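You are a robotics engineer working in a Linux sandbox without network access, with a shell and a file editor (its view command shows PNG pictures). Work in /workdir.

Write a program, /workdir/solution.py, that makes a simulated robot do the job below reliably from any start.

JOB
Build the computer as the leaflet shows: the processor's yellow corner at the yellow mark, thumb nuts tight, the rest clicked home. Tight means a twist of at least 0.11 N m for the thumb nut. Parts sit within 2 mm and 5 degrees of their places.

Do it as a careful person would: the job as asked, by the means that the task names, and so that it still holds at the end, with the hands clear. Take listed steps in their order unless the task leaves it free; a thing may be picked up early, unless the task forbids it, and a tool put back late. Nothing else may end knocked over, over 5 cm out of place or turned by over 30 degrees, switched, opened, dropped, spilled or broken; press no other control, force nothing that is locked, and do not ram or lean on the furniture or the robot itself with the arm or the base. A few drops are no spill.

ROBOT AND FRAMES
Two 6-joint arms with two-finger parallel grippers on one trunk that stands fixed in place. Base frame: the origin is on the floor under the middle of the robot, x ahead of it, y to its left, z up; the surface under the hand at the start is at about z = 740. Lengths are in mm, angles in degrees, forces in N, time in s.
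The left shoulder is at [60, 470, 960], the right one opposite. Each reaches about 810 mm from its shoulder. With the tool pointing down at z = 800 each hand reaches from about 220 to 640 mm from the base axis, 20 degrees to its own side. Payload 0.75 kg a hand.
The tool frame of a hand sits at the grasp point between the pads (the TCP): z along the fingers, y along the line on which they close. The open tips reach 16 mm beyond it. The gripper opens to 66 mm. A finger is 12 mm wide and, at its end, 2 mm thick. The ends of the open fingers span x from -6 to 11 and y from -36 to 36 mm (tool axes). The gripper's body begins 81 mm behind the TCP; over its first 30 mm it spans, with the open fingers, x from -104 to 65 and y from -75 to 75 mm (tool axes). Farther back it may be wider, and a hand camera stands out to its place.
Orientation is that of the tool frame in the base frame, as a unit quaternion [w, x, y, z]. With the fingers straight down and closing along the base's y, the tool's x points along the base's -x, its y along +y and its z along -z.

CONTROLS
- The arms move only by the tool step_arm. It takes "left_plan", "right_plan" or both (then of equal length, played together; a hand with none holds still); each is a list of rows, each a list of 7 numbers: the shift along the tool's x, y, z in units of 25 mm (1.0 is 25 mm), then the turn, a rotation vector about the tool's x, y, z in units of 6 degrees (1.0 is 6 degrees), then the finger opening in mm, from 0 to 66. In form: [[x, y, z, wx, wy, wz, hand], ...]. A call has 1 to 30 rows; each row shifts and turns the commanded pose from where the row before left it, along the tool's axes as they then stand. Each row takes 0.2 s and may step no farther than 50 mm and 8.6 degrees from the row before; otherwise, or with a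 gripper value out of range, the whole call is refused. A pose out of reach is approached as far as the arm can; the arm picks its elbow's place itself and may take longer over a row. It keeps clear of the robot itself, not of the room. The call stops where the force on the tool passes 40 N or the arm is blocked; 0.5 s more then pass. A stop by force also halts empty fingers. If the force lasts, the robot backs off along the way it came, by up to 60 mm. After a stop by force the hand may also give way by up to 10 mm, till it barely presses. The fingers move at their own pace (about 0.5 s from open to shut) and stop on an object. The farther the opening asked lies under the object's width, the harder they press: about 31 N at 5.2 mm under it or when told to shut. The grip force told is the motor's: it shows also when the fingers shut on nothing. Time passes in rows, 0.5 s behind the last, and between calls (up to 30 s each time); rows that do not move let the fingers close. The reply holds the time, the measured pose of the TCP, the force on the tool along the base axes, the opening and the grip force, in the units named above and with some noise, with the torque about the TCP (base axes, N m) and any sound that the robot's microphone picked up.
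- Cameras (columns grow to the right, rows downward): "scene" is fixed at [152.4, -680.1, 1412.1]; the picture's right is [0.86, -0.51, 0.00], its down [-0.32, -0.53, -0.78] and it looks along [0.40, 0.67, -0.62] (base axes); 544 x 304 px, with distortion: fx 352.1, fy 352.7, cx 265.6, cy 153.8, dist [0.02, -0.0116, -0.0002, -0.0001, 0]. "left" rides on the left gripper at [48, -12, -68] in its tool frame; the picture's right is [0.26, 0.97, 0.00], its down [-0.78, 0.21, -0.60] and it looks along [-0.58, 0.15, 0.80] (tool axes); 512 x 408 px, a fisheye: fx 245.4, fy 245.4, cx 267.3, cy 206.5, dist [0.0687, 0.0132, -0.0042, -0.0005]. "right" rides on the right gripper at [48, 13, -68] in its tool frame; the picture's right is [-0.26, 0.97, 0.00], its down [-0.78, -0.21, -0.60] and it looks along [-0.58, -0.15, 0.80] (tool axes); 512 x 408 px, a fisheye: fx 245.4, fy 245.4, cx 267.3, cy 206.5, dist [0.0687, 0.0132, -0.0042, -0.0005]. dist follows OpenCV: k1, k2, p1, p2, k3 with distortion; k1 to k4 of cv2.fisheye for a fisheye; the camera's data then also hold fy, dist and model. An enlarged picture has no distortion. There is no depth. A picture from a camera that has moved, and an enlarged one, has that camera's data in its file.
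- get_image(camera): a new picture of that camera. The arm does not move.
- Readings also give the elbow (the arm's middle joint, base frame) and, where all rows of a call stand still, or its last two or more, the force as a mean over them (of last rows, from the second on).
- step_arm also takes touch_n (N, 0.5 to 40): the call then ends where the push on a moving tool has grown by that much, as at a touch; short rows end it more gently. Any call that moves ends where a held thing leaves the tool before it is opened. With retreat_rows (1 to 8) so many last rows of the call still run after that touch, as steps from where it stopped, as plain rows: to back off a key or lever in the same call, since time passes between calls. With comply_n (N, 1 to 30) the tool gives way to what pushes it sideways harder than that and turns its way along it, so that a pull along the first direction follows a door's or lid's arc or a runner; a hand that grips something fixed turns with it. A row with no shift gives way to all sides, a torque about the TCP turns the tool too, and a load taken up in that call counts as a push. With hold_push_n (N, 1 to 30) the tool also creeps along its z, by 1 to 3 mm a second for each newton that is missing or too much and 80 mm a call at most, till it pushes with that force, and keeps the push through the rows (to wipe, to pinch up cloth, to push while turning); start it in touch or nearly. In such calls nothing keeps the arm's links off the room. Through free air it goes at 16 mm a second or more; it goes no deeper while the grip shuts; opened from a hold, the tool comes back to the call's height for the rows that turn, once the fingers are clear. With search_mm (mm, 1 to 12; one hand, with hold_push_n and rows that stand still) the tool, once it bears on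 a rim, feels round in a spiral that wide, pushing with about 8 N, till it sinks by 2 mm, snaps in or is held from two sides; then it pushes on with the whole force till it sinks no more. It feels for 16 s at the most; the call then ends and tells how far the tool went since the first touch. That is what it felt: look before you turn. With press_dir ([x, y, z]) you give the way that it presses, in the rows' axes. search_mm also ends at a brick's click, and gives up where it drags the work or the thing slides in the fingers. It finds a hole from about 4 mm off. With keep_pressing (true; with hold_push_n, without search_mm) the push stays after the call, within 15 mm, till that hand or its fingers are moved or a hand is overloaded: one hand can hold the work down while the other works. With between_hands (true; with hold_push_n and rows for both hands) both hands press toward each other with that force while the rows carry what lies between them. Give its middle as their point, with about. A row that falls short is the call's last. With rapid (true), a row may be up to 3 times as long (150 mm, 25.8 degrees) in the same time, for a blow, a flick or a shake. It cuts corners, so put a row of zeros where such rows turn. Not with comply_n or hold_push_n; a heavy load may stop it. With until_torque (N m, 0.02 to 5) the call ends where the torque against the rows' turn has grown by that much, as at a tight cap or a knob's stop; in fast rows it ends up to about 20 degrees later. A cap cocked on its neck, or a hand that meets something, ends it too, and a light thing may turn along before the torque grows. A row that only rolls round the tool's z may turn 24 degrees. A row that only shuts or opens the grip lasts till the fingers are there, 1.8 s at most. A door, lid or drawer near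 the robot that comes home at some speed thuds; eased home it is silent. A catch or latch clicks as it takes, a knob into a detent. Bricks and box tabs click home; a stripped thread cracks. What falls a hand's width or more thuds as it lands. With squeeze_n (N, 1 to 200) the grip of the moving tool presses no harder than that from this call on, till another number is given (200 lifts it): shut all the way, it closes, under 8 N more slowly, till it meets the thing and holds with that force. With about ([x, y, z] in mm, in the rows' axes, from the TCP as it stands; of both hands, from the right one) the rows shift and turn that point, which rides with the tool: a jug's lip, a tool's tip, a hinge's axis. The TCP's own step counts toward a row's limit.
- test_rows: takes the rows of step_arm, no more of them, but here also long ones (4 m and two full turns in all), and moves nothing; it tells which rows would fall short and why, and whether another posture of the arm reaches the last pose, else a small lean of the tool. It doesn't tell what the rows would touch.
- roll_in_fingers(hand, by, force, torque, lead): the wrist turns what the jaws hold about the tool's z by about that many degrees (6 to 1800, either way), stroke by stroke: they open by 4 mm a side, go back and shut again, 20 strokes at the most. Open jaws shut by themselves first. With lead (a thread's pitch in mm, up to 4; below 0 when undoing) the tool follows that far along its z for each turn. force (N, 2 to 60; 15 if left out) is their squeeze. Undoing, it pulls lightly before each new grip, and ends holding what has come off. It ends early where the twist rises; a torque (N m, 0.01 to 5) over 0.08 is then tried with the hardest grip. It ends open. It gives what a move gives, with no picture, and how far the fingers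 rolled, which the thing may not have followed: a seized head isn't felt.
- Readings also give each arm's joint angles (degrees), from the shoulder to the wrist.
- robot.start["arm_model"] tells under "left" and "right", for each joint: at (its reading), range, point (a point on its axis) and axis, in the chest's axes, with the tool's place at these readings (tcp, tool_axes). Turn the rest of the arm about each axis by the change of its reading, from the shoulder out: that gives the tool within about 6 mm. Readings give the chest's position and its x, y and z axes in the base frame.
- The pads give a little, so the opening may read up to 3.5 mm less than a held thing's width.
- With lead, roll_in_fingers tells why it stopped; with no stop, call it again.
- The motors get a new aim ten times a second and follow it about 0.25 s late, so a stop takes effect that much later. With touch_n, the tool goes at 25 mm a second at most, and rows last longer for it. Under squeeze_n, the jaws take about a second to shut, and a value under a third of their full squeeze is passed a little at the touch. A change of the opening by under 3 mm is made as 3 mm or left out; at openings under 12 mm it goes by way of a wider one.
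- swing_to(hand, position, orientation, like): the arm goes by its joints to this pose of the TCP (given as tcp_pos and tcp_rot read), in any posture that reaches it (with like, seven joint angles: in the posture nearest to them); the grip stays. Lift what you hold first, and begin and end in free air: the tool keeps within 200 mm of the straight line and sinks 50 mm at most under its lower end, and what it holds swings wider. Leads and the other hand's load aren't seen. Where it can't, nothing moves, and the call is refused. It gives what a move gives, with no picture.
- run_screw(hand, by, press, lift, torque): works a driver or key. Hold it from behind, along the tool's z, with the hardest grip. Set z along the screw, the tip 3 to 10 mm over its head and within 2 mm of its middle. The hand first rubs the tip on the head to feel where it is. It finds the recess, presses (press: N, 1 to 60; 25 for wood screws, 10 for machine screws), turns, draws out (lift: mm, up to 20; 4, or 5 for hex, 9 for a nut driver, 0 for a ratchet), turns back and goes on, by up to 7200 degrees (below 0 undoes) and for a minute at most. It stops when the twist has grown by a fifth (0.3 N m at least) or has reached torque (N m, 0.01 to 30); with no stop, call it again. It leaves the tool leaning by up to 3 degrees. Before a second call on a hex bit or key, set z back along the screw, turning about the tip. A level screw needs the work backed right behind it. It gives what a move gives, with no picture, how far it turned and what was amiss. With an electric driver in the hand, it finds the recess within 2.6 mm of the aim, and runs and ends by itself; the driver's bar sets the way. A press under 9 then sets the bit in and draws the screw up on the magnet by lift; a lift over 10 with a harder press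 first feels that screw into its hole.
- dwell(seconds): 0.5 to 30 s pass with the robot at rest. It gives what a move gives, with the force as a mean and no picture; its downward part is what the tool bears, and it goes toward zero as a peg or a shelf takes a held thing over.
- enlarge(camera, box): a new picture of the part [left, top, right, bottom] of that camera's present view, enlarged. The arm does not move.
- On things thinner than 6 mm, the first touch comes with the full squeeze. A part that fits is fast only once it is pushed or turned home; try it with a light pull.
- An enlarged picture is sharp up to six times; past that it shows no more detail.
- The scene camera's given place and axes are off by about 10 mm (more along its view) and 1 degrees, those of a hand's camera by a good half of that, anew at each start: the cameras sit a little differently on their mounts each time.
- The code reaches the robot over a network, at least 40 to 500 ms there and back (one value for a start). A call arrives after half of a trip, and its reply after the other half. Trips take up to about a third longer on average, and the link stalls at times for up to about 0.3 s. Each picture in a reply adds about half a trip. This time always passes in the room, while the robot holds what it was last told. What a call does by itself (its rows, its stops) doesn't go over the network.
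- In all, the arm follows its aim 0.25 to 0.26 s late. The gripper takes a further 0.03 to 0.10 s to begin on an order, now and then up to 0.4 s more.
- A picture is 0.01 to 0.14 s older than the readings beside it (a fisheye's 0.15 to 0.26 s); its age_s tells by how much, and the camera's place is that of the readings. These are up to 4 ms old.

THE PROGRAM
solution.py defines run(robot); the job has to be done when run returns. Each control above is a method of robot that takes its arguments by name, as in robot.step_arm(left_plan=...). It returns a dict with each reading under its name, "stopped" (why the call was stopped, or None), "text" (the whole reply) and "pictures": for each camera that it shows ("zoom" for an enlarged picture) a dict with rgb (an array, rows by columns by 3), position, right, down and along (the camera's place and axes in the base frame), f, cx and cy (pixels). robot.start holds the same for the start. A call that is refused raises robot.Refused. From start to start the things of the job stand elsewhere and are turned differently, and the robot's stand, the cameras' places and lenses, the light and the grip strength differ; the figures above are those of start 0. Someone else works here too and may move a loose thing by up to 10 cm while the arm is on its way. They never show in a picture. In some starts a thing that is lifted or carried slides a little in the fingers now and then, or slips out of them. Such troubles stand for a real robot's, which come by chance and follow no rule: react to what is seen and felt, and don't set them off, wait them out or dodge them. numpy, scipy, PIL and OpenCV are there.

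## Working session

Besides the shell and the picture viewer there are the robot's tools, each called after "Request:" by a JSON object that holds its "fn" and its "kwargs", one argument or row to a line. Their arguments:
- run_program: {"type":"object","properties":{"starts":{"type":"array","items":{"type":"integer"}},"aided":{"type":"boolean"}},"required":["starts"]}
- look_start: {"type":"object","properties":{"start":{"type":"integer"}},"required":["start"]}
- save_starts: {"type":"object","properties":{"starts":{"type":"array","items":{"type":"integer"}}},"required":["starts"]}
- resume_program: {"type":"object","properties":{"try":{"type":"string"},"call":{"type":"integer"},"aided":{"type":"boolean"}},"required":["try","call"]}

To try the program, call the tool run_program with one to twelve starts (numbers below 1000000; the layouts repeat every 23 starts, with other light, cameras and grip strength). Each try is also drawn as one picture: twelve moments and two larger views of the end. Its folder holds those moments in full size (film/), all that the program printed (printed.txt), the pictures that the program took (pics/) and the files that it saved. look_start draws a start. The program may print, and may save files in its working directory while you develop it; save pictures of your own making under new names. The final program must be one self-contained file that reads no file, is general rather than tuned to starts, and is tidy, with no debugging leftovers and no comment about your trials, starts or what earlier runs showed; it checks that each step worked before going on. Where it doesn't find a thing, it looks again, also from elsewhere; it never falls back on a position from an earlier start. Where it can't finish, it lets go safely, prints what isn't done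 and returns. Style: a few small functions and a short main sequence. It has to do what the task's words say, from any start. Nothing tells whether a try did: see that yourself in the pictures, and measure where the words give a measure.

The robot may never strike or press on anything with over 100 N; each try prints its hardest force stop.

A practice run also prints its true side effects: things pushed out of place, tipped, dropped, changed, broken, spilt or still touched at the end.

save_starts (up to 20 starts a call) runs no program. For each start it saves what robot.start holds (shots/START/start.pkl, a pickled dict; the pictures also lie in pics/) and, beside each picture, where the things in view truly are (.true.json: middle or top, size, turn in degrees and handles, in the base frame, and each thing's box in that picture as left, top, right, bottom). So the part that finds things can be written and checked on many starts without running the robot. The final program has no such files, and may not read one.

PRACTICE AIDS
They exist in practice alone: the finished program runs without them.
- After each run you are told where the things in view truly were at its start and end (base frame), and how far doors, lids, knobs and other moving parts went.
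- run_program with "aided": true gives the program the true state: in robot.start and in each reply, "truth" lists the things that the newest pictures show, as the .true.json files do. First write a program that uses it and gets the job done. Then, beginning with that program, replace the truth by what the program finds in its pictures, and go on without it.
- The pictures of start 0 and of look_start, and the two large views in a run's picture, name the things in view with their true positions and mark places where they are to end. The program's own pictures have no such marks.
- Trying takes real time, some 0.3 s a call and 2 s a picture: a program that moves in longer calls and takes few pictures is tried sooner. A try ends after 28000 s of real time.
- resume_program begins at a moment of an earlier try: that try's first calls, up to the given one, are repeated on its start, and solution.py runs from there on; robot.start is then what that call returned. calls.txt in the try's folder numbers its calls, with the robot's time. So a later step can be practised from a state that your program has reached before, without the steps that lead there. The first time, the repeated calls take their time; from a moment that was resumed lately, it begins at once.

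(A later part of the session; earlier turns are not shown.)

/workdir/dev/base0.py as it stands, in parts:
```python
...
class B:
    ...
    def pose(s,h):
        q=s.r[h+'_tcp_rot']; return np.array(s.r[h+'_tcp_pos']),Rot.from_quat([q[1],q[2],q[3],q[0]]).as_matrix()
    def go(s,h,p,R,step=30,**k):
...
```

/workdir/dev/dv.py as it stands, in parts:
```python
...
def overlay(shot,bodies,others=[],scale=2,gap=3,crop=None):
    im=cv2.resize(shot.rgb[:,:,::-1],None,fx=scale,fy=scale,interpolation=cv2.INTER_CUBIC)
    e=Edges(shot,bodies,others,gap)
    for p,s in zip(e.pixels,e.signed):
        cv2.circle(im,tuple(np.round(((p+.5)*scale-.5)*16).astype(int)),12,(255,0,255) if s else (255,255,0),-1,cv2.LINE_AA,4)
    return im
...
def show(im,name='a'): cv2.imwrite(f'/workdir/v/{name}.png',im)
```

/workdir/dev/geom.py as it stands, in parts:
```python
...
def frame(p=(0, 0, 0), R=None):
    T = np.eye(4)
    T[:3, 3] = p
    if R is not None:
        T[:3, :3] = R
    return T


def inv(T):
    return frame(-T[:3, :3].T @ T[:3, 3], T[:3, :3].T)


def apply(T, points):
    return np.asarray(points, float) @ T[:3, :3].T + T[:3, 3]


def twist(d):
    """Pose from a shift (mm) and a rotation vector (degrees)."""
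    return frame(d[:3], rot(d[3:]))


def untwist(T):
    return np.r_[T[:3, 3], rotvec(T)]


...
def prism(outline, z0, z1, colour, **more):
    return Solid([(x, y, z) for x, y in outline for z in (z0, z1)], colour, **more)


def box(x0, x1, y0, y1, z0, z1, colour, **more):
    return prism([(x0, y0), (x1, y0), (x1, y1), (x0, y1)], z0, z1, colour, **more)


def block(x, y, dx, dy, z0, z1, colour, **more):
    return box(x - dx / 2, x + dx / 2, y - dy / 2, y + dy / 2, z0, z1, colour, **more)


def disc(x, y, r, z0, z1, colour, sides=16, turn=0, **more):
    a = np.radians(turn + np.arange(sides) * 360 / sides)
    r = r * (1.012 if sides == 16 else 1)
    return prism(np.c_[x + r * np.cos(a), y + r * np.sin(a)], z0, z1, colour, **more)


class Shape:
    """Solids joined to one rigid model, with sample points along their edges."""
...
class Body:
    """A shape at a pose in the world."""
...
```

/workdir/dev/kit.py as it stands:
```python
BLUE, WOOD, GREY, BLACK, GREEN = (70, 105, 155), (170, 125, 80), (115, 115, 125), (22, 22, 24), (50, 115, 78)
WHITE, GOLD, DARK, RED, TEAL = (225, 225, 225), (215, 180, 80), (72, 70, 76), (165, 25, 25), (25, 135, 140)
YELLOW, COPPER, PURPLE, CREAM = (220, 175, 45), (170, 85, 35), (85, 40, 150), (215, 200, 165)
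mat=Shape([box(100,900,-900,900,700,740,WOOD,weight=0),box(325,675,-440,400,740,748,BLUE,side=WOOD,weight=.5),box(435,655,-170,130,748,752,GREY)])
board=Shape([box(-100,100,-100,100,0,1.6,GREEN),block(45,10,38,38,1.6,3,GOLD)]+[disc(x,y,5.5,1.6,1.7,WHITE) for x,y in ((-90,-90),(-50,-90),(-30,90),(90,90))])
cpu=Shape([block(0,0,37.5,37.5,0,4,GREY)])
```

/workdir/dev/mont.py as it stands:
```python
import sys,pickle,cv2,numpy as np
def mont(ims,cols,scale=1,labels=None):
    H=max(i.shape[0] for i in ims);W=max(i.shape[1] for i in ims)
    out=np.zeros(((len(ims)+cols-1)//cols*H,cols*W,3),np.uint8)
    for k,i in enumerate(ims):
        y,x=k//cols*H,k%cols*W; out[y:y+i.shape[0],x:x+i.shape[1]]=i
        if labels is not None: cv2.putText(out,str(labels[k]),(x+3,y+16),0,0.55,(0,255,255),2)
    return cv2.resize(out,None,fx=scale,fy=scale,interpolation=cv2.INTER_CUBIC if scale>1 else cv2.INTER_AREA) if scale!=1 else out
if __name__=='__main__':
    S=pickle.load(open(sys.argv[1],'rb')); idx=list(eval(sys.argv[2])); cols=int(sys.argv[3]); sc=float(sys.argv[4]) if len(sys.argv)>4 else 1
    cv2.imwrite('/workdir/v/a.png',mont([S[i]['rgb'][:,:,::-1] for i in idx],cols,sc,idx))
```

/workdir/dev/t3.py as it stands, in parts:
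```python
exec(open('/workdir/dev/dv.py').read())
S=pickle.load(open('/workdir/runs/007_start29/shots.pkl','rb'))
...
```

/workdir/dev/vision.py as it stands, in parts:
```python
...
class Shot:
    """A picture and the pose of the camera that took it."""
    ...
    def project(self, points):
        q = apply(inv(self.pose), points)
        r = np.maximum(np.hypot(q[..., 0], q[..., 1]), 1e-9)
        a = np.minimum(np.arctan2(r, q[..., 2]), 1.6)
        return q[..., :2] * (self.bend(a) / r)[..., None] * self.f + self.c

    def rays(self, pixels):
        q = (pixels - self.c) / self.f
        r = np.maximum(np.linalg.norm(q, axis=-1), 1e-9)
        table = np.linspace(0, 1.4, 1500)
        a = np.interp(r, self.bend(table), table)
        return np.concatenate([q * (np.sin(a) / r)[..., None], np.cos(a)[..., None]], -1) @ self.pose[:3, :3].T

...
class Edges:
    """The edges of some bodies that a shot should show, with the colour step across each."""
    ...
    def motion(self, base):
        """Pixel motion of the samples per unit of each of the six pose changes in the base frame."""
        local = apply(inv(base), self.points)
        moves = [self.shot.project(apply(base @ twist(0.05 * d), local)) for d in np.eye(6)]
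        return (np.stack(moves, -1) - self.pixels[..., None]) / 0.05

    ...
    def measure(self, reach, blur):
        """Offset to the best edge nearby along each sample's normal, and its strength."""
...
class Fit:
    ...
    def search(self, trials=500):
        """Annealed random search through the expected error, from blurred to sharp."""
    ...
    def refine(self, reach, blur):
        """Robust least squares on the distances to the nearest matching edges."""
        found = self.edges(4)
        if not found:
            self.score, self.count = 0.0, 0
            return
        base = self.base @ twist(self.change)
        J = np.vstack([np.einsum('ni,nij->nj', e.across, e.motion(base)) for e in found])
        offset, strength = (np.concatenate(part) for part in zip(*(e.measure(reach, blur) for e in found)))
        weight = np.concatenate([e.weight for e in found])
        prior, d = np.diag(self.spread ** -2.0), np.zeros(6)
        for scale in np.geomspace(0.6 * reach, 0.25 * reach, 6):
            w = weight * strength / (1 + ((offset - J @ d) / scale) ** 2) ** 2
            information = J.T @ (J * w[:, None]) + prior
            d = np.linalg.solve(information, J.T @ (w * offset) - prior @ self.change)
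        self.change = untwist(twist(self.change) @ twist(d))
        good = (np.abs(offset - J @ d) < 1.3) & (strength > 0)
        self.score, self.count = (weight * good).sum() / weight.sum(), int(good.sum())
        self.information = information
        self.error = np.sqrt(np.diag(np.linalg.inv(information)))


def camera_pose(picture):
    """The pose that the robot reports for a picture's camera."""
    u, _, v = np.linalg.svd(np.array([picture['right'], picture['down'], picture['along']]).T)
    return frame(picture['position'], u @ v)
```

View /workdir/v/a.png

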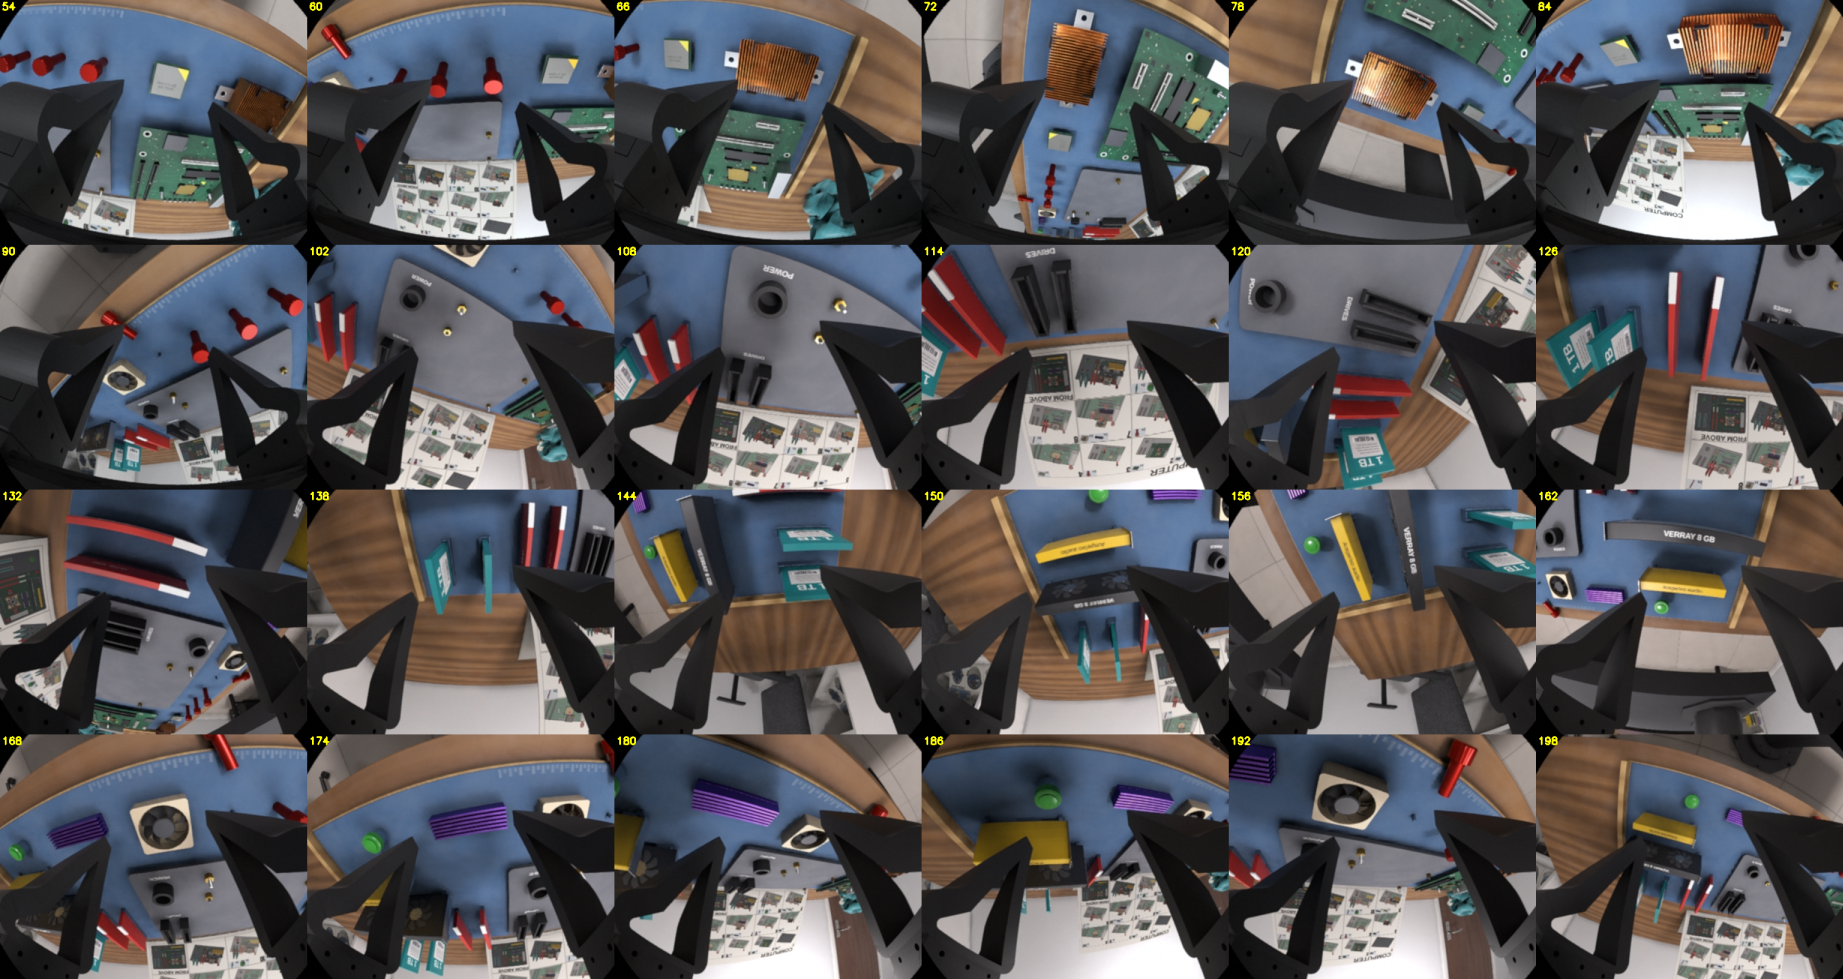

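```bash
cd /workdir; python3 dev/mont.py runs/007_start29/shots.pkl "[68,73,86,62,170,193,176,181,187,109,115,122]" 4 0.85
```

```text
(no output)
```

View /workdir/v/a.png

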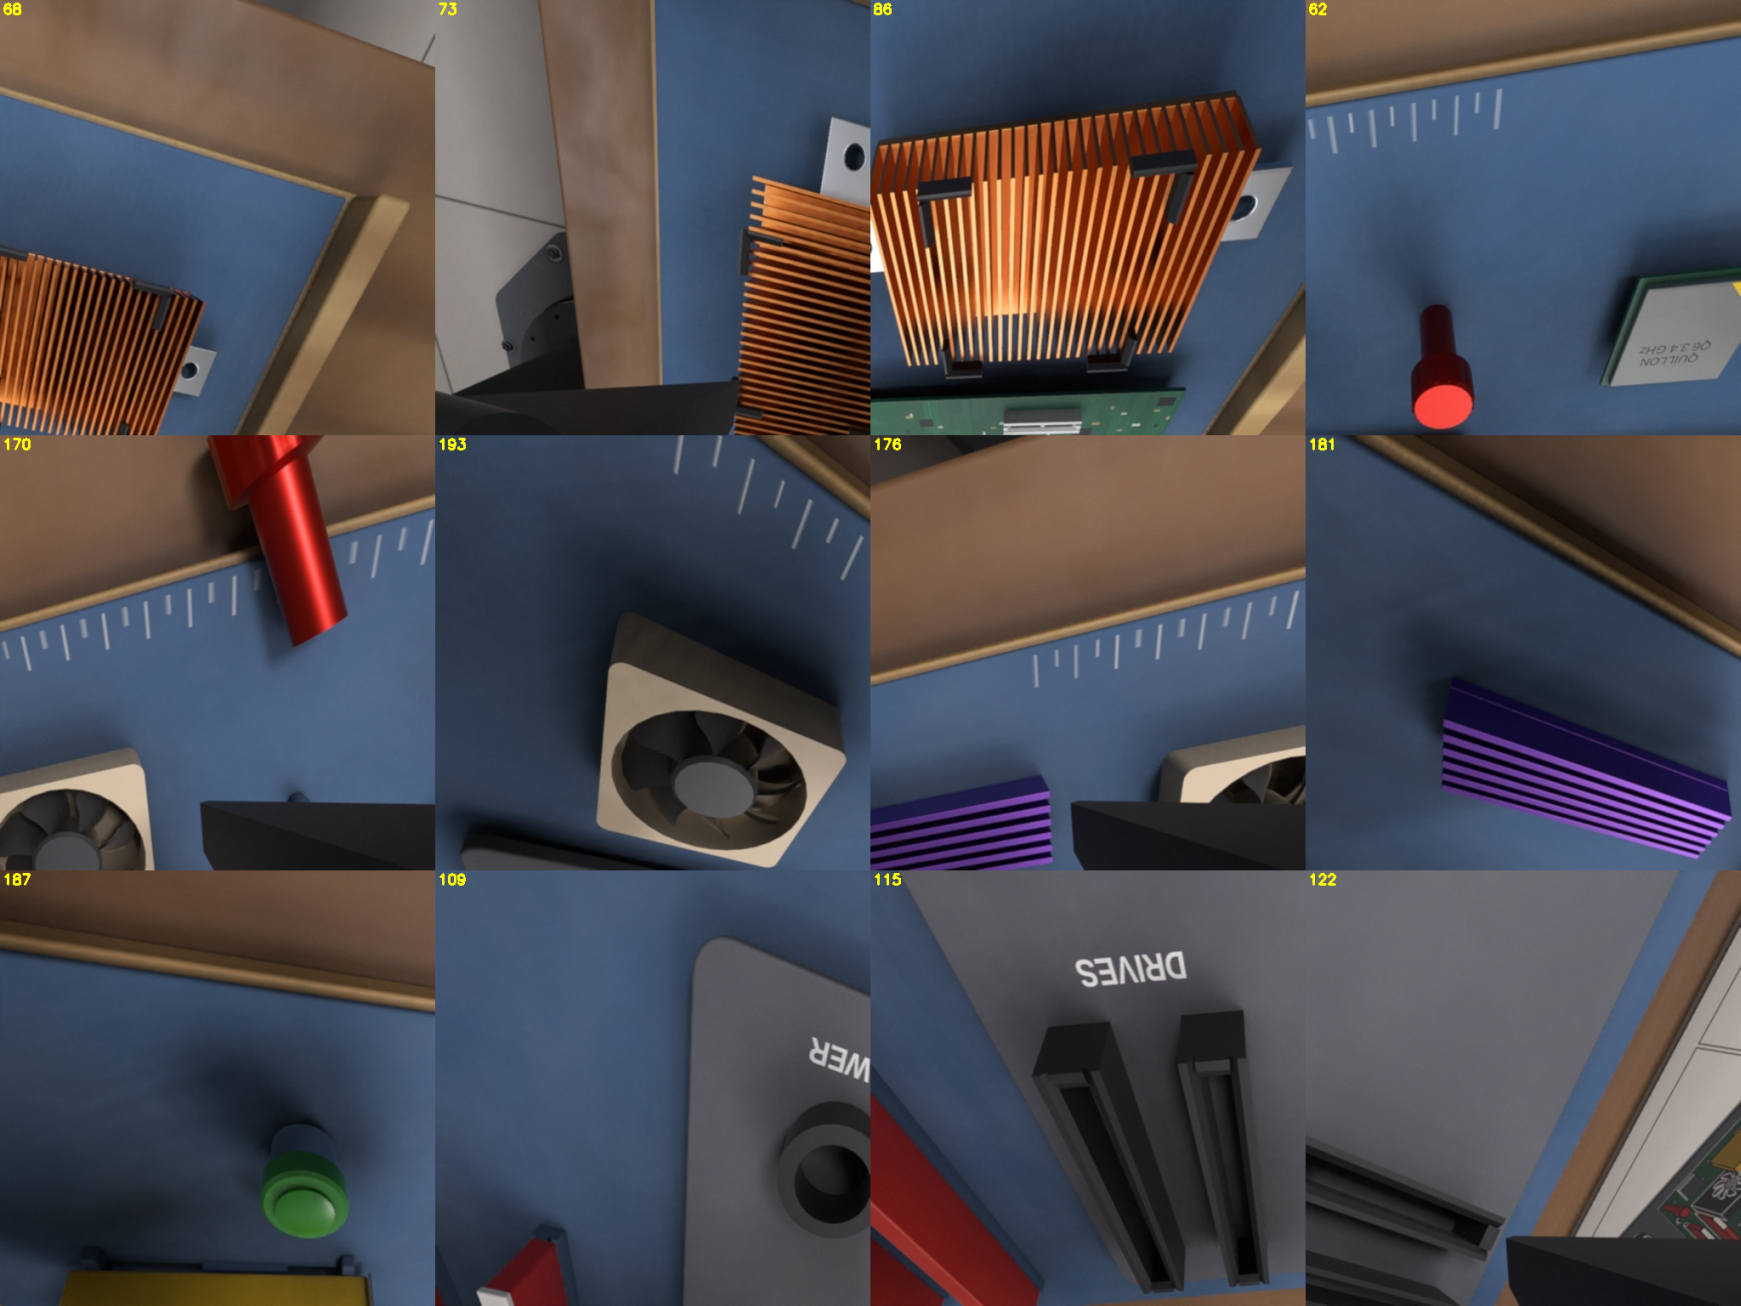

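```bash
cd /workdir/dev; cat > kit_p.py <<'E'
BLUE, WOOD, GREY, BLACK, GREEN = (70, 105, 155), (165, 120, 80), (115, 115, 125), (24, 24, 26), (50, 115, 78)
WHITE, GOLD, DARK, RED, TEAL = (225, 225, 225), (215, 180, 80), (72, 70, 76), (175, 30, 30), (25, 135, 140)
YELLOW, COPPER, PURPLE, CREAM = (220, 175, 45), (150, 75, 35), (80, 40, 140), (215, 195, 160)
SIGNS = ((1, 1), (-1, 1), (-1, -1), (1, -1))

def rounded(x, y, dx, dy, r, z0, z1, colour, **more):
    a = np.radians([0, 30, 60, 90])
    return prism([(x + sx * (dx / 2 - r + r * c), y + sy * (dy / 2 - r + r * s))
                  for sx, sy in SIGNS for c, s in zip(np.cos(a), np.sin(a))], z0, z1, colour, **more)

def corners(x, y, dx, dy, lx, ly, wall, z0, z1):
    walls = []
    for sx, sy in SIGNS:
        px, py = x + sx * dx / 2, y + sy * dy / 2
        walls += [box(px, px + sx * wall, py - sy * ly, py + sy * wall, z0, z1, BLACK, weight=0.5),
                  box(px - sx * lx, px, py, py + sy * wall, z0, z1, BLACK, weight=0.5)]
    return walls

def mat():
    hx, hy = _(175), _(420)
    ry0, ry1, rz, rx = _(420), _(435), _(16), _(176)
    bx, bl, bw, bz = _(100), _(78), _(14), _(30)
    pz = _(4); sz = _(12); sr = _(4.5)
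    return [box(_(-215), 400, -800, 800, -40, -8, WOOD, weight=0),
            block(0, 0, 2 * hx, 2 * hy, -8, 0, BLUE, side=WOOD, weight=0.7),
            *[box(-rx, rx, s * ry0, s * ry1, -8, rz, WOOD, weight=0.3) for s in (1, -1)],
            rounded(45, 0, _(220), _(300), _(8), 0, pz, GREY, side=DARK),
            *[disc(x, y, sr, pz, sz, GOLD, sides=6, side=(110, 85, 30)) for x, y in ((_(-40), _(-60)), (_(0), _(-60)), (_(23), _(120)), (_(143), _(120)))],
            disc(_(-28), _(-112), _(13), pz, _(22), (55, 55, 58), side=BLACK),
            *[block(bx, y, bl, bw, pz, bz, BLACK) for y in (_(-100), _(-128))]]

def board():
    t = _(1.6); sz = _(11); sw = _(8); mz = _(9); mw = _(7); mx0, mx1 = _(-37), _(99)
    cx, cy = _(45), _(10); px, py = _(-14), _(24); rr = _(5.5); hr = _(2.7)
    pr, pz = _(4.3), _(12)
    capx, capy, capd, capr, capz = _(92), _(-25), _(12), _(3), _(10)
    return [block(0, 0, 200, 200, 0, t, GREEN),
            block(cx, cy, _(38), _(38), t, _(3), GOLD),
            *corners(cx, cy, _(39), _(39), _(9), _(9), _(2.5), t, _(6)),
            block(px, py, _(22), _(72), t, _(3), DARK),
            *corners(px, py, _(23), _(73), _(2), _(27), _(2), t, _(6)),
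            prism([(_(14), _(30.5)), (_(14), _(41.5)), (_(25), _(41.5))], t, t + 0.1, YELLOW),
            block(_(-83), _(-52), _(28), _(29), t, _(6), (100, 100, 108)),
            block(_(-87), _(46), sw, _(33), t, sz, WHITE), block(_(-51), _(14.5), sw, _(95), t, sz, WHITE),
            *[box(mx0, mx1, y - mw / 2, y + mw / 2, t, mz, BLACK) for y in (_(-68), _(-88))],
            box(_(-12), _(80), _(76), _(99), t, _(30), (200, 200, 210), side=(35, 70, 50)),
            *[disc(cx, y, pr, t, pz, WHITE, side=(20, 60, 35), weight=0.5) for y in (_(-40), _(60))],
            *[disc(capx, capy + capd * k, capr, t, capz, WHITE, side=(20, 60, 35)) for k in range(7)],
            *[disc(x, y, r, t, t + h, colour) for x, y in ((_(-90), _(-90)), (_(-50), _(-90)), (_(-27), _(90)), (_(93), _(89)))
              for r, h, colour in ((rr, 0.1, WHITE), (hr, 0.2, BLACK))]]

def cpu():
    w = _(37.5); lid = _(34); t = _(1.5)
    return [block(0, 0, w, w, 0, t, GREEN), block(0, 0, lid, lid, t, 4, (165, 165, 160))]

def cooler():
    z0, z1 = _(12), _(32); s0, s1 = _(10), _(12); hy = _(50)
    return [block(0, 0, 36, 36, 0, z0, COPPER, weight=0), block(0, 0, _(50), _(84), z0, z1, COPPER, weight=0.6),
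            block(0, 0, _(18), _(120), s0, s1, (190, 190, 200)),
            *[disc(0, s * hy, _(2.7), s1, s1 + 0.1, BLACK) for s in (1, -1)],
            *corners(0, 0, _(51), _(51), _(10), _(10), _(2), z1, _(37))]

def fan():
    z = _(15)
    return [rounded(0, 0, _(50), _(50), _(4), 0, z, CREAM, side=(130, 115, 90)), disc(0, 0, _(23), z, z + 0.1, (45, 42, 38))]

def sink():
    return [block(0, 0, _(22), _(72), 0, _(14), PURPLE, side=(40, 20, 90))]

def nut():
    z = _(29)
    return [disc(0, 0, _(5), 0, z, RED, side=(130, 15, 15)), disc(0, 0, _(9), z, _(43), RED, side=(130, 15, 15))]

def memory():
    w = _(7); x = _(66.5); z = _(36)
    return [block(0, 0, 2 * x, w, _(5), z, RED), box(-x, _(-35), -w / 2, w / 2, z, z + 0.1, WHITE)]

def graphics():
    return [box(_(-9), _(9), _(-81), _(80), _(12), _(75), (65, 65, 70), side=(45, 47, 55))]

def sound():
    return [box(_(-7), _(7), _(-54), _(52), _(12), _(60), YELLOW)]

def drive():
    return [block(0, 0, _(70), _(7), 0, _(100), TEAL)]

def button():
    z = _(22)
    return [disc(0, 0, 7.5, 0, 12, (40, 140, 50), weight=0), disc(0, 0, _(12), _(12), z, (50, 155, 55))]

def finger():
    x0, x1, t, z = _(-4), _(5), _(2), _(16)
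    a0, a1, b = _(-29), _(29), _(22)
    return [Solid([(x0, 0, z), (x1, 0, z), (x0, t, z), (x1, t, z), (a0, 0, -52), (a1, 0, -52), (a0, b, -52), (a1, b, -52)], BLACK)]
E
cat > ba.py <<'E'
exec(open('/workdir/dev/dv.py').read())
import re
from scipy.spatial import cKDTree
class Model:
    def __init__(s,path):
        s.path=path; s.text=open(path).read(); s.vals=[]; s.where=[]
        def sub(m):
            s.vals.append(float(m.group(1))); pre=s.text[:m.start()]
            s.where.append(re.findall(r'def (\w+)',pre)[-1]); return f'VAL[{len(s.vals)-1}]'
        s.code=compile(re.sub(r'\b_\((-?[\d.]+)\)',sub,s.text),path,'exec'); s.v=np.array(s.vals); s.v0=s.v.copy(); s.sig=np.zeros(len(s.v))
    def env(s,v):
        g=dict(globals()); g['VAL']=v; exec(s.code,g); return g
    def build(s,names):
        global Solid
        s.shape={n:Shape(s.env(s.v)[n]()) for n in names}; s.d={}; s.idx={}; s.tree={}
        real=Solid
        class Solid:
            def __init__(q,points,*a,**k): q.points=np.asarray(points,float)
        for n in names:
            sh=s.shape[n]; base=np.vstack([x.points for x in sh.solids]); off=np.cumsum([0]+[len(x.points) for x in sh.solids])
            D=np.zeros((len(base),3,len(s.v)))
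            for k in range(len(s.v)):
                if s.where[k]==n or s.where[k]+'_' in n:
                    v=s.v.copy(); v[k]+=.01; D[:,:,k]=(np.vstack([x.points for x in s.env(v)[n]()])-base)/.01
            rows=[]
            for k,so in enumerate(sh.solids):
                for a,b,f,g in so.edges if so.weight else ():
                    L=np.linalg.norm(so.points[b]-so.points[a])
                    if L>.4:
                        m=max(1,int(L/max(1.,L/150))); rows+=[(off[k]+a,off[k]+b,(i+.5)/m) for i in range(m)]
            s.d[n]=D; s.idx[n]=np.array(rows); s.tree[n]=cKDTree(sh.samples[:,:3])
        Solid=real
    def write(s,path=None):
        it=iter(s.v); t=re.sub(r'\b_\((-?[\d.]+)\)',lambda m:'_(%.2f)'%next(it),s.text); open(path or s.path,'w').write(t)
    def report(s,names):
        it=iter(zip(s.v,s.sig)); t=re.sub(r'\b_\((-?[\d.]+)\)',lambda m:(lambda v,e:'%.2f%s'%(v,'?' if e>.25 else ''))(*next(it)),s.text)
        for n in names: print(re.search(r'def %s\(.*?(?=\ndef |\Z)'%n,t,re.S).group(0).rstrip())
def ba_step(M,groups,reach,blur,psig=3.,free=None):
    # group: dict(shots, pose, prior, sig, bodies=[(name,pose)], others=[(name,pose)])
    n=len(M.v); H=np.eye(n)/psig**2; g=-(M.v-M.v0)/psig**2; keep=[]
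    if free is not None:
        for k in range(n):
            if M.where[k] not in free: H[k,k]=1e8; g[k]=0
    for G in groups:
        Js=[];off=[];W=[]
        for sh in G['shots']:
            sh.pose=G['pose']; allb=[Body(M.shape[a],p) for a,p in G['bodies']]; oth=[Body(M.shape[a],p) for a,p in G.get('others',[])]
            e=Edges(sh,allb,oth,5)
            if len(e.points)<3: continue
            o,st=e.measure(reach,blur); Jc=-np.einsum('ni,nij->nj',e.across,e.motion(G['pose']))
            Jx=np.einsum('ni,nij->nj',e.across,e.motion(frame())[:,:,:3]); Jp=np.zeros((len(o),n))
            for a,p in G['bodies']:
                dist,i=M.tree[a].query(apply(inv(p),e.points)); m=dist<1e-4
                if m.any():
                    ix=M.idx[a][i[m]]; t=ix[:,2,None,None]; D=M.d[a][ix[:,0].astype(int)]*(1-t)+M.d[a][ix[:,1].astype(int)]*t
                    Jp[m]=np.einsum('nk,nkp->np',Jx[m]@p[:3,:3],D)
            Js.append(np.hstack([Jc,Jp])); off.append(o); W.append(e.weight*st); sh.slopes={}
        if not Js: continue
        keep.append((G,np.vstack(Js).astype(np.float32),np.concatenate(off),np.concatenate(W)))
    dp=np.zeros(n); dc=[np.zeros(6) for _ in keep]
    for scale in np.geomspace(reach*.7,reach*.25,4):
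        Ht,gt=H.copy(),g.copy(); back=[]
        for (G,J,o,W),c in zip(keep,dc):
            w=W/(1+((o-J@np.r_[c,dp])/scale)**2)**2; A=(J.T@(J*w[:,None].astype(np.float32))).astype(float); b=J.T@(w*o)
            P=np.diag(np.array(G['sig'],float)**-2); A[:6,:6]+=P; b[:6]-=P@untwist(inv(G['prior'])@G['pose'])
            Ai=np.linalg.inv(A[:6,:6]); Ht+=A[6:,6:]-A[6:,:6]@Ai@A[:6,6:]; gt+=b[6:]-A[6:,:6]@Ai@b[:6]; back.append((Ai,A[:6,6:],b[:6]))
        dp=np.linalg.solve(Ht,gt); dc=[Ai@(b-B_@dp) for Ai,B_,b in back]
    M.v+=dp; M.sig=np.sqrt(np.abs(np.diag(np.linalg.inv(Ht))))
    for (G,J,o,W),c in zip(keep,dc):
        G['pose']=G['pose']@twist(c); r=o-J@np.r_[c,dp]; G['score']=float((W*(abs(r)<1.3)).sum()/W.sum())
        for sh in G['shots']: sh.pose=G['pose']
    return np.abs(dp).max(),np.mean([G['score'] for G,*_ in keep])
def tcp(state,h):
    q=state[h+'_tcp_rot']; return frame(state[h+'_tcp_pos'],Rotation.from_quat([*q[1:],q[0]]).as_matrix())
E
cat > t4.py <<'E'
exec(open('/workdir/dev/ba.py').read())
for s in (0,1,2,3,4,5):
    d=pickle.load(open(f'/workdir/shots/{s}/start.pkl','rb'))
    for h in ('left','right'):
        p=d['pictures'][h]; print(s,h,untwist(inv(tcp(d,h))@camera_pose(p)),p['f'],p['cx'],p['cy'],p['dist'])
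S=pickle.load(open('/workdir/runs/007_start29/shots.pkl','rb'))
for i in (6,30,108):
  a=Shot(S[i],frame())
  for j in range(i+1,i+6):
    z=Shot(S[j],frame()); g=np.stack(np.meshgrid(np.arange(512.),np.arange(512.)),-1)
    uv=a.project(z.rays(g)*100); w=cv2.remap(a.rgb,uv.astype(np.float32),None,cv2.INTER_CUBIC)
    A=cv2.GaussianBlur(z.rgb.mean(2).astype(np.float32),(0,0),3); Bb=cv2.GaussianBlur(w.mean(2).astype(np.float32),(0,0),2)
    Wm=np.eye(2,3,dtype=np.float32); c,Wm=cv2.findTransformECC(A,Bb,Wm,cv2.MOTION_AFFINE)
    print(i,j,round(c,3),Wm@[256,256,1]-256,Wm[0,0],Wm[1,1],z.f[0],S[j]['box'])
E
python3 t4.py
```

```text
0 left [ 46.81 -12.02 -68.3  -31.23 -24.08  72.38] 245.4 267.3 206.5 [ 0.07  0.01 -0.   -0.  ]
0 right [ 47.69  12.96 -68.51 -25.82 -33.42 100.79] 245.4 267.3 206.5 [ 0.07  0.01 -0.   -0.  ]
1 left [ 47.6  -11.73 -67.89 -31.05 -24.07  72.41] 245.4 267.3 206.5 [ 0.07  0.01 -0.   -0.  ]
1 right [ 47.75  12.76 -68.4  -25.62 -33.42 100.83] 245.4 267.3 206.5 [ 0.07  0.01 -0.   -0.  ]
2 left [ 47.61 -11.62 -68.38 -31.09 -23.99  72.25] 245.4 267.3 206.5 [ 0.07  0.01 -0.   -0.  ]
2 right [ 47.7   12.78 -68.02 -25.72 -33.42 100.73] 245.4 267.3 206.5 [ 0.07  0.01 -0.   -0.  ]
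3 left [ 48.16 -13.23 -68.   -31.22 -24.08  72.41] 245.4 267.3 206.5 [ 0.07  0.01 -0.   -0.  ]
3 right [ 47.61  12.57 -68.29 -25.68 -33.41 100.86] 245.4 267.3 206.5 [ 0.07  0.01 -0.   -0.  ]
4 left [ 47.97 -13.55 -68.19 -31.21 -23.99  72.37] 245.4 267.3 206.5 [ 0.07  0.01 -0.   -0.  ]
4 right [ 47.47  12.37 -68.3  -25.74 -33.41 100.77] 245.4 267.3 206.5 [ 0.07  0.01 -0.   -0.  ]
5 left [ 47.93 -11.62 -68.17 -30.98 -24.07  72.33] 245.4 267.3 206.5 [ 0.07  0.01 -0.   -0.  ]
5 right [ 47.68  12.75 -68.46 -25.71 -33.47 100.65] 245.4 267.3 206.5 [ 0.07  0.01 -0.   -0.  ]
6 7 0.654 [ 4.34 36.05] 0.9829533 0.82961184 509.0 [110, 0, 270, 160]
6 8 0.667 [-5.65 22.9 ] 0.98810965 0.8583486 526.3 [250, 0, 410, 160]
6 9 0.994 [-0.77  0.45] 0.9986189 0.9986698 739.8 [130, 110, 280, 260]
6 10 0.993 [-0.64  0.46] 1.003312 0.9984553 764.8 [230, 110, 380, 260]
6 11 0.996 [-0.04  0.73] 1.0008484 1.0040958 549.0 [180, 220, 360, 400]
30 31 0.826 [ 4.54 24.45] 0.9798357 0.8708513 509.0 [110, 0, 270, 160]
30 32 0.592 [ 3.96 -4.62] 1.0439484 0.9102043 526.3 [250, 0, 410, 160]
30 33 0.992 [-1.27 -0.09] 1.0007763 0.99934125 739.8 [130, 110, 280, 260]
30 34 0.988 [-0.42  0.4 ] 1.0025344 0.9995576 764.8 [230, 110, 380, 260]
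30 35 0.993 [-0.36  0.5 ] 1.0027378 1.002216 549.0 [180, 220, 360, 400]
108 109 0.782 [-1.4 37.5] 1.0122634 0.75716573 509.0 [110, 0, 270, 160]
108 110 0.763 [2.14 4.55] 1.0060456 0.96226674 526.3 [250, 0, 410, 160]
108 111 0.996 [-1.04 -1.3 ] 0.99572337 0.9984943 739.8 [130, 110, 280, 260]
108 112 0.997 [-0.82 -1.68] 1.0031427 0.99790806 764.8 [230, 110, 380, 260]
108 113 0.997 [-0.75 -1.73] 0.9997576 1.0022882 549.0 [180, 220, 360, 400]
```

```bash
cd /workdir/dev; cat >> ba.py <<'E'
NOM={'left':twist([47.7,-12.2,-68.2,-31.1,-24.05,72.35]),'right':twist([47.7,12.7,-68.3,-25.72,-33.42,100.78])}
MIR=np.diag([1.,-1,1,1])
def fingers(w,T=np.eye(4)): return [('finger',T@frame((0,w/2,0))),('finger_m',T@frame((0,-w/2,0)))]
E
cat >> kit_p.py <<'E'

def finger_m():
    return [Solid(s.points * [1, -1, 1], BLACK) for s in finger()]
E
cat > t5.py <<'E'
exec(open('/workdir/dev/ba.py').read())
M=Model('kit_p.py'); M.build(['finger','finger_m'])
G=[]
for s in range(0,40):
    d=pickle.load(open(f'/workdir/shots/{s}/start.pkl','rb'))
    for h in ('left','right'):
        sh=Shot(d['pictures'][h],NOM[h]); bod=fingers(66)
        f=Fit([sh],[Body(M.shape[a],p) for a,p in bod],[],NOM[h],[4,4,4,.4,.4,.4])
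        G.append(dict(shots=[sh],prior=NOM[h],pose=inv(f.move)@NOM[h],sig=[3.3,3.3,3.3,.35,.35,.35],bodies=bod,h=h))
for it,reach in enumerate((14,14,10,8,6,4,3)):
    print(ba_step(M,G,reach,1.3 if reach>4 else .9,psig=5)); M.build(['finger','finger_m'])
M.report(['finger'])
for h in NOM:
    E=np.array([untwist(inv(NOM[h])@g['pose']) for g in G if g['h']==h]); print(h,E.mean(0),E.std(0))
show(mont([overlay(g['shots'][0],[Body(M.shape[a],p) for a,p in g['bodies']],scale=1,gap=6) for g in G[:9]],3))
E
python3 t5.py
```

```text
(np.float64(6.6751845884090875), np.float64(0.31968461991146047))
(np.float64(2.0812889911075763), np.float64(0.36456230527440375))
(np.float64(0.9284985819377019), np.float64(0.435047069379962))
(np.float64(1.021436968773817), np.float64(0.48660054359194815))
(np.float64(1.3901889004083725), np.float64(0.5484851053556989))
(np.float64(1.404720191699032), np.float64(0.6325686040653674))
(np.float64(1.1904484221834877), np.float64(0.7140779721631104))
def finger():
    x0, x1, t, z = -0.15?, 10.03?, -4.56, 14.02?
    a0, a1, b = -20.03?, 31.19?, 17.84
    return [Solid([(x0, 0, z), (x1, 0, z), (x0, t, z), (x1, t, z), (a0, 0, -52), (a1, 0, -52), (a0, b, -52), (a1, b, -52)], BLACK)]
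left [ 0.58 -0.7   1.61  0.05 -0.03 -0.19] [4.06 4.59 3.97 0.22 0.13 0.41]
right [ 0.13  0.01 -0.12  0.06  0.05  0.25] [4.45 3.83 4.05 0.2  0.11 0.27]
```

View /workdir/v/a.png

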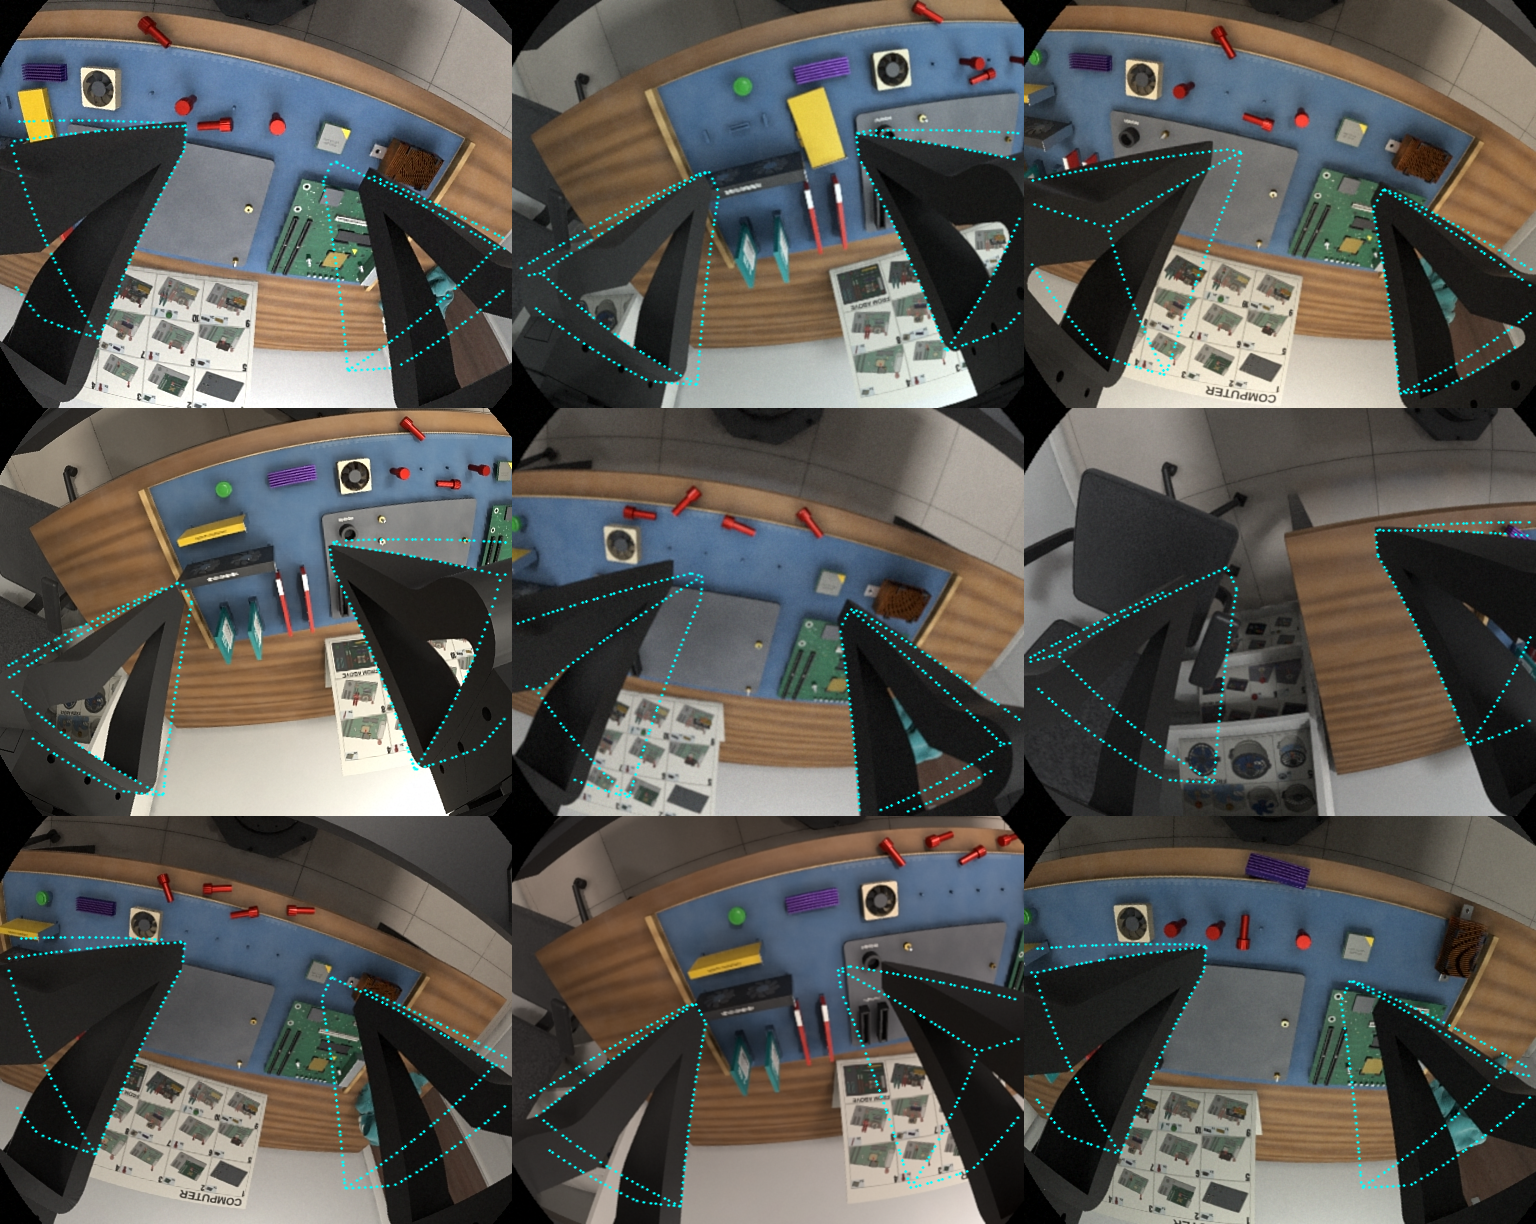

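```bash
cd /workdir/dev; cat > t6.py <<'E'
exec(open('/workdir/dev/ba.py').read())
S=pickle.load(open('/workdir/runs/008_start4/shots.pkl','rb'))
ims=[]
for i in (21,23,25,29):
    print(S[i]['f'],S[i]['cx'],S[i]['cy'])
    im=(255*(S[i]['rgb'][100:300,:,::-1]/255.)**.5).astype(np.uint8); im=cv2.resize(im,None,fx=2,fy=2,interpolation=cv2.INTER_CUBIC)
    for x in range(0,512,50): im[::6,2*x]=(0,255,255); cv2.putText(im,str(x),(2*x,12),0,.4,(255,255,255))
    for y in range(0,200,50): im[2*y,::6]=(0,255,255); cv2.putText(im,str(y+100),(0,2*y+12),0,.4,(255,255,255))
    ims.append(im)
show(mont(ims,1))
E
python3 t6.py
```

```text
408.1 249.5 270.8
408.1 249.5 270.8
408.1 249.5 270.8
408.1 249.5 270.8
```

View /workdir/v/a.png

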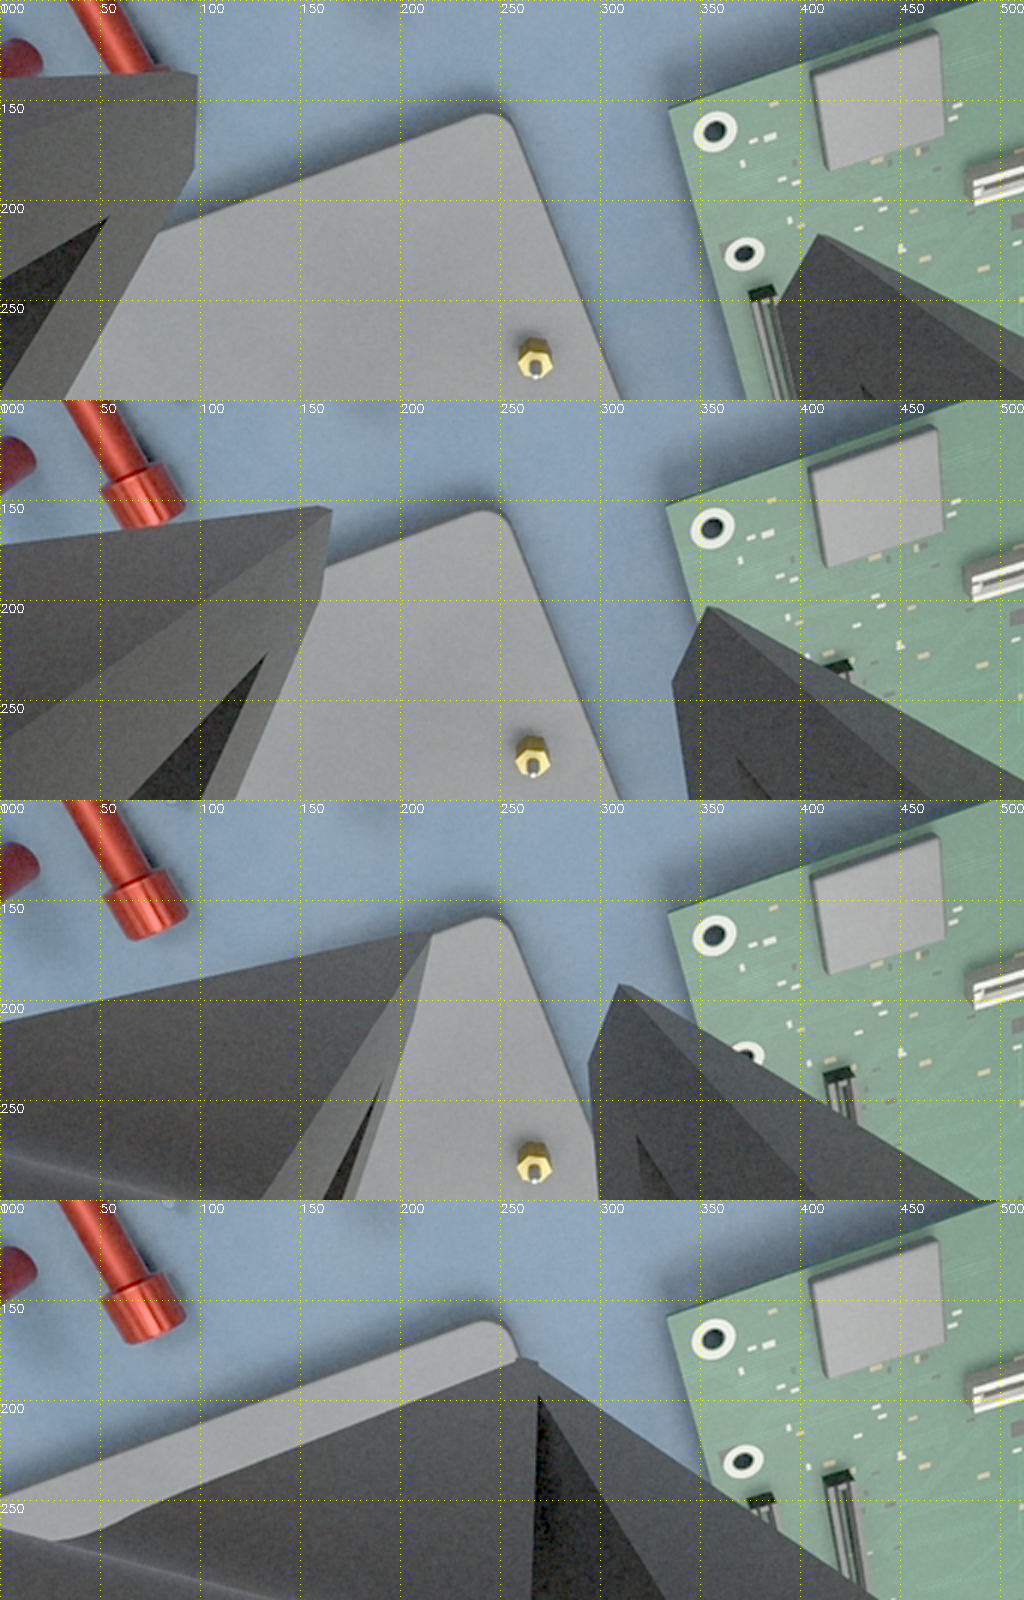

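```bash
cd /workdir/dev; cat > t7.py <<'E'
exec(open('/workdir/dev/ba.py').read())
S=pickle.load(open('/workdir/runs/008_start4/shots.pkl','rb'))
s=Shot(S[21],NOM['left'])
def tri(obs):
    A=np.zeros((3,3));b=np.zeros(3)
    for y,uv in obs:
        r=s.rays(np.array(uv)-.25); P=np.eye(3)-np.outer(r,r); A+=P; b+=P@(s.pose[:3,3]-[0,y,0])
    x=np.linalg.solve(A,b); return x,[s.project(x+[0,y,0])-uv for y,uv in obs]
print(tri([(-33,(98.5,137.5)),(-20,(166,155)),(-10,(216,167)),(10,(309,192)),(20,(353.5,203)),(33,(408.5,217))]))
print(tri([(-33,(97,184)),(-20,(160,199)),(10,(294,231)),(20,(336,240)),(33,(389,253))]))
print(tri([(-33,(54,207)),(-20,(134,225)),(-10,(191,239))]))
print(tri([(10,(318,267)),(20,(368,278)),(33,(430,291))]))
E
python3 t7.py
```

```text
(array([14.55, -0.59, 10.11]), [array([-0.07,  0.77]), array([-0.34,  0.13]), array([-0.83,  0.54]), array([-0.09, -0.96]), array([-0.19, -0.83]), array([ 0.27, -0.92])])
(array([ 4.7 , -0.52, 10.13]), [array([-0.3 ,  0.15]), array([-0.48, -0.16]), array([ 0.08, -0.69]), array([-0.01,  0.11]), array([-0.55, -0.62])])
(array([ 8.51, -2.3 , -7.88]), [array([-0.14,  0.4 ]), array([-0.81,  0.01]), array([ 0.22, -1.11])])
(array([ 7.96,  1.43, -7.18]), [array([-0.14, -0.54]), array([-0.28, -0.48]), array([-0.33,  0.26])])
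```

```bash
cd /workdir/dev; python3 - <<'E'
import re
t=open('kit_p.py').read()
t=re.sub(r'def finger\(\).*?(?=\ndef finger_m)','''def finger():
    x0, x1, t, z = _(-1), _(9), _(1.3), _(15)
    a0, a1, s, b = _(-18), _(24), _(6), _(22)
    return [Solid([(x0, 0, z), (x1, 0, z), (x0, t, z), (x1, t, z), (a0, s, -40), (a1, s, -40), (a0, b, -40), (a1, b, -40)], BLACK)]
''',t,flags=re.S)
open('kit_p.py','w').write(t)
E
sed -i 's/\[4,4,4,.4,.4,.4\]/[5,5,5,.4,.4,.4]/' t5.py; python3 t5.py
```

```text
(np.float64(1.4335455285160268), np.float64(0.5602122726088604))
(np.float64(0.9383207003334316), np.float64(0.6192654089390792))
(np.float64(1.1053938887552386), np.float64(0.7011847994870063))
(np.float64(0.693690887505775), np.float64(0.7431130165939692))
(np.float64(0.4773413072262714), np.float64(0.783782962390877))
(np.float64(0.26727523350474125), np.float64(0.8359729480574037))
(np.float64(0.12159583567779005), np.float64(0.8804025727863071))
def finger():
    x0, x1, t, z = 0.29?, 10.21?, 1.64, 14.07
    a0, a1, s, b = -18.35?, 21.08?, 5.00, 25.09
    return [Solid([(x0, 0, z), (x1, 0, z), (x0, t, z), (x1, t, z), (a0, s, -40), (a1, s, -40), (a0, b, -40), (a1, b, -40)], BLACK)]
left [-0.43 -0.75  0.05  0.01 -0.05  0.04] [3.53 3.78 5.29 0.14 0.14 0.26]
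right [ 0.23 -0.38  1.16  0.02  0.06  0.05] [3.35 4.48 5.41 0.14 0.14 0.31]
```

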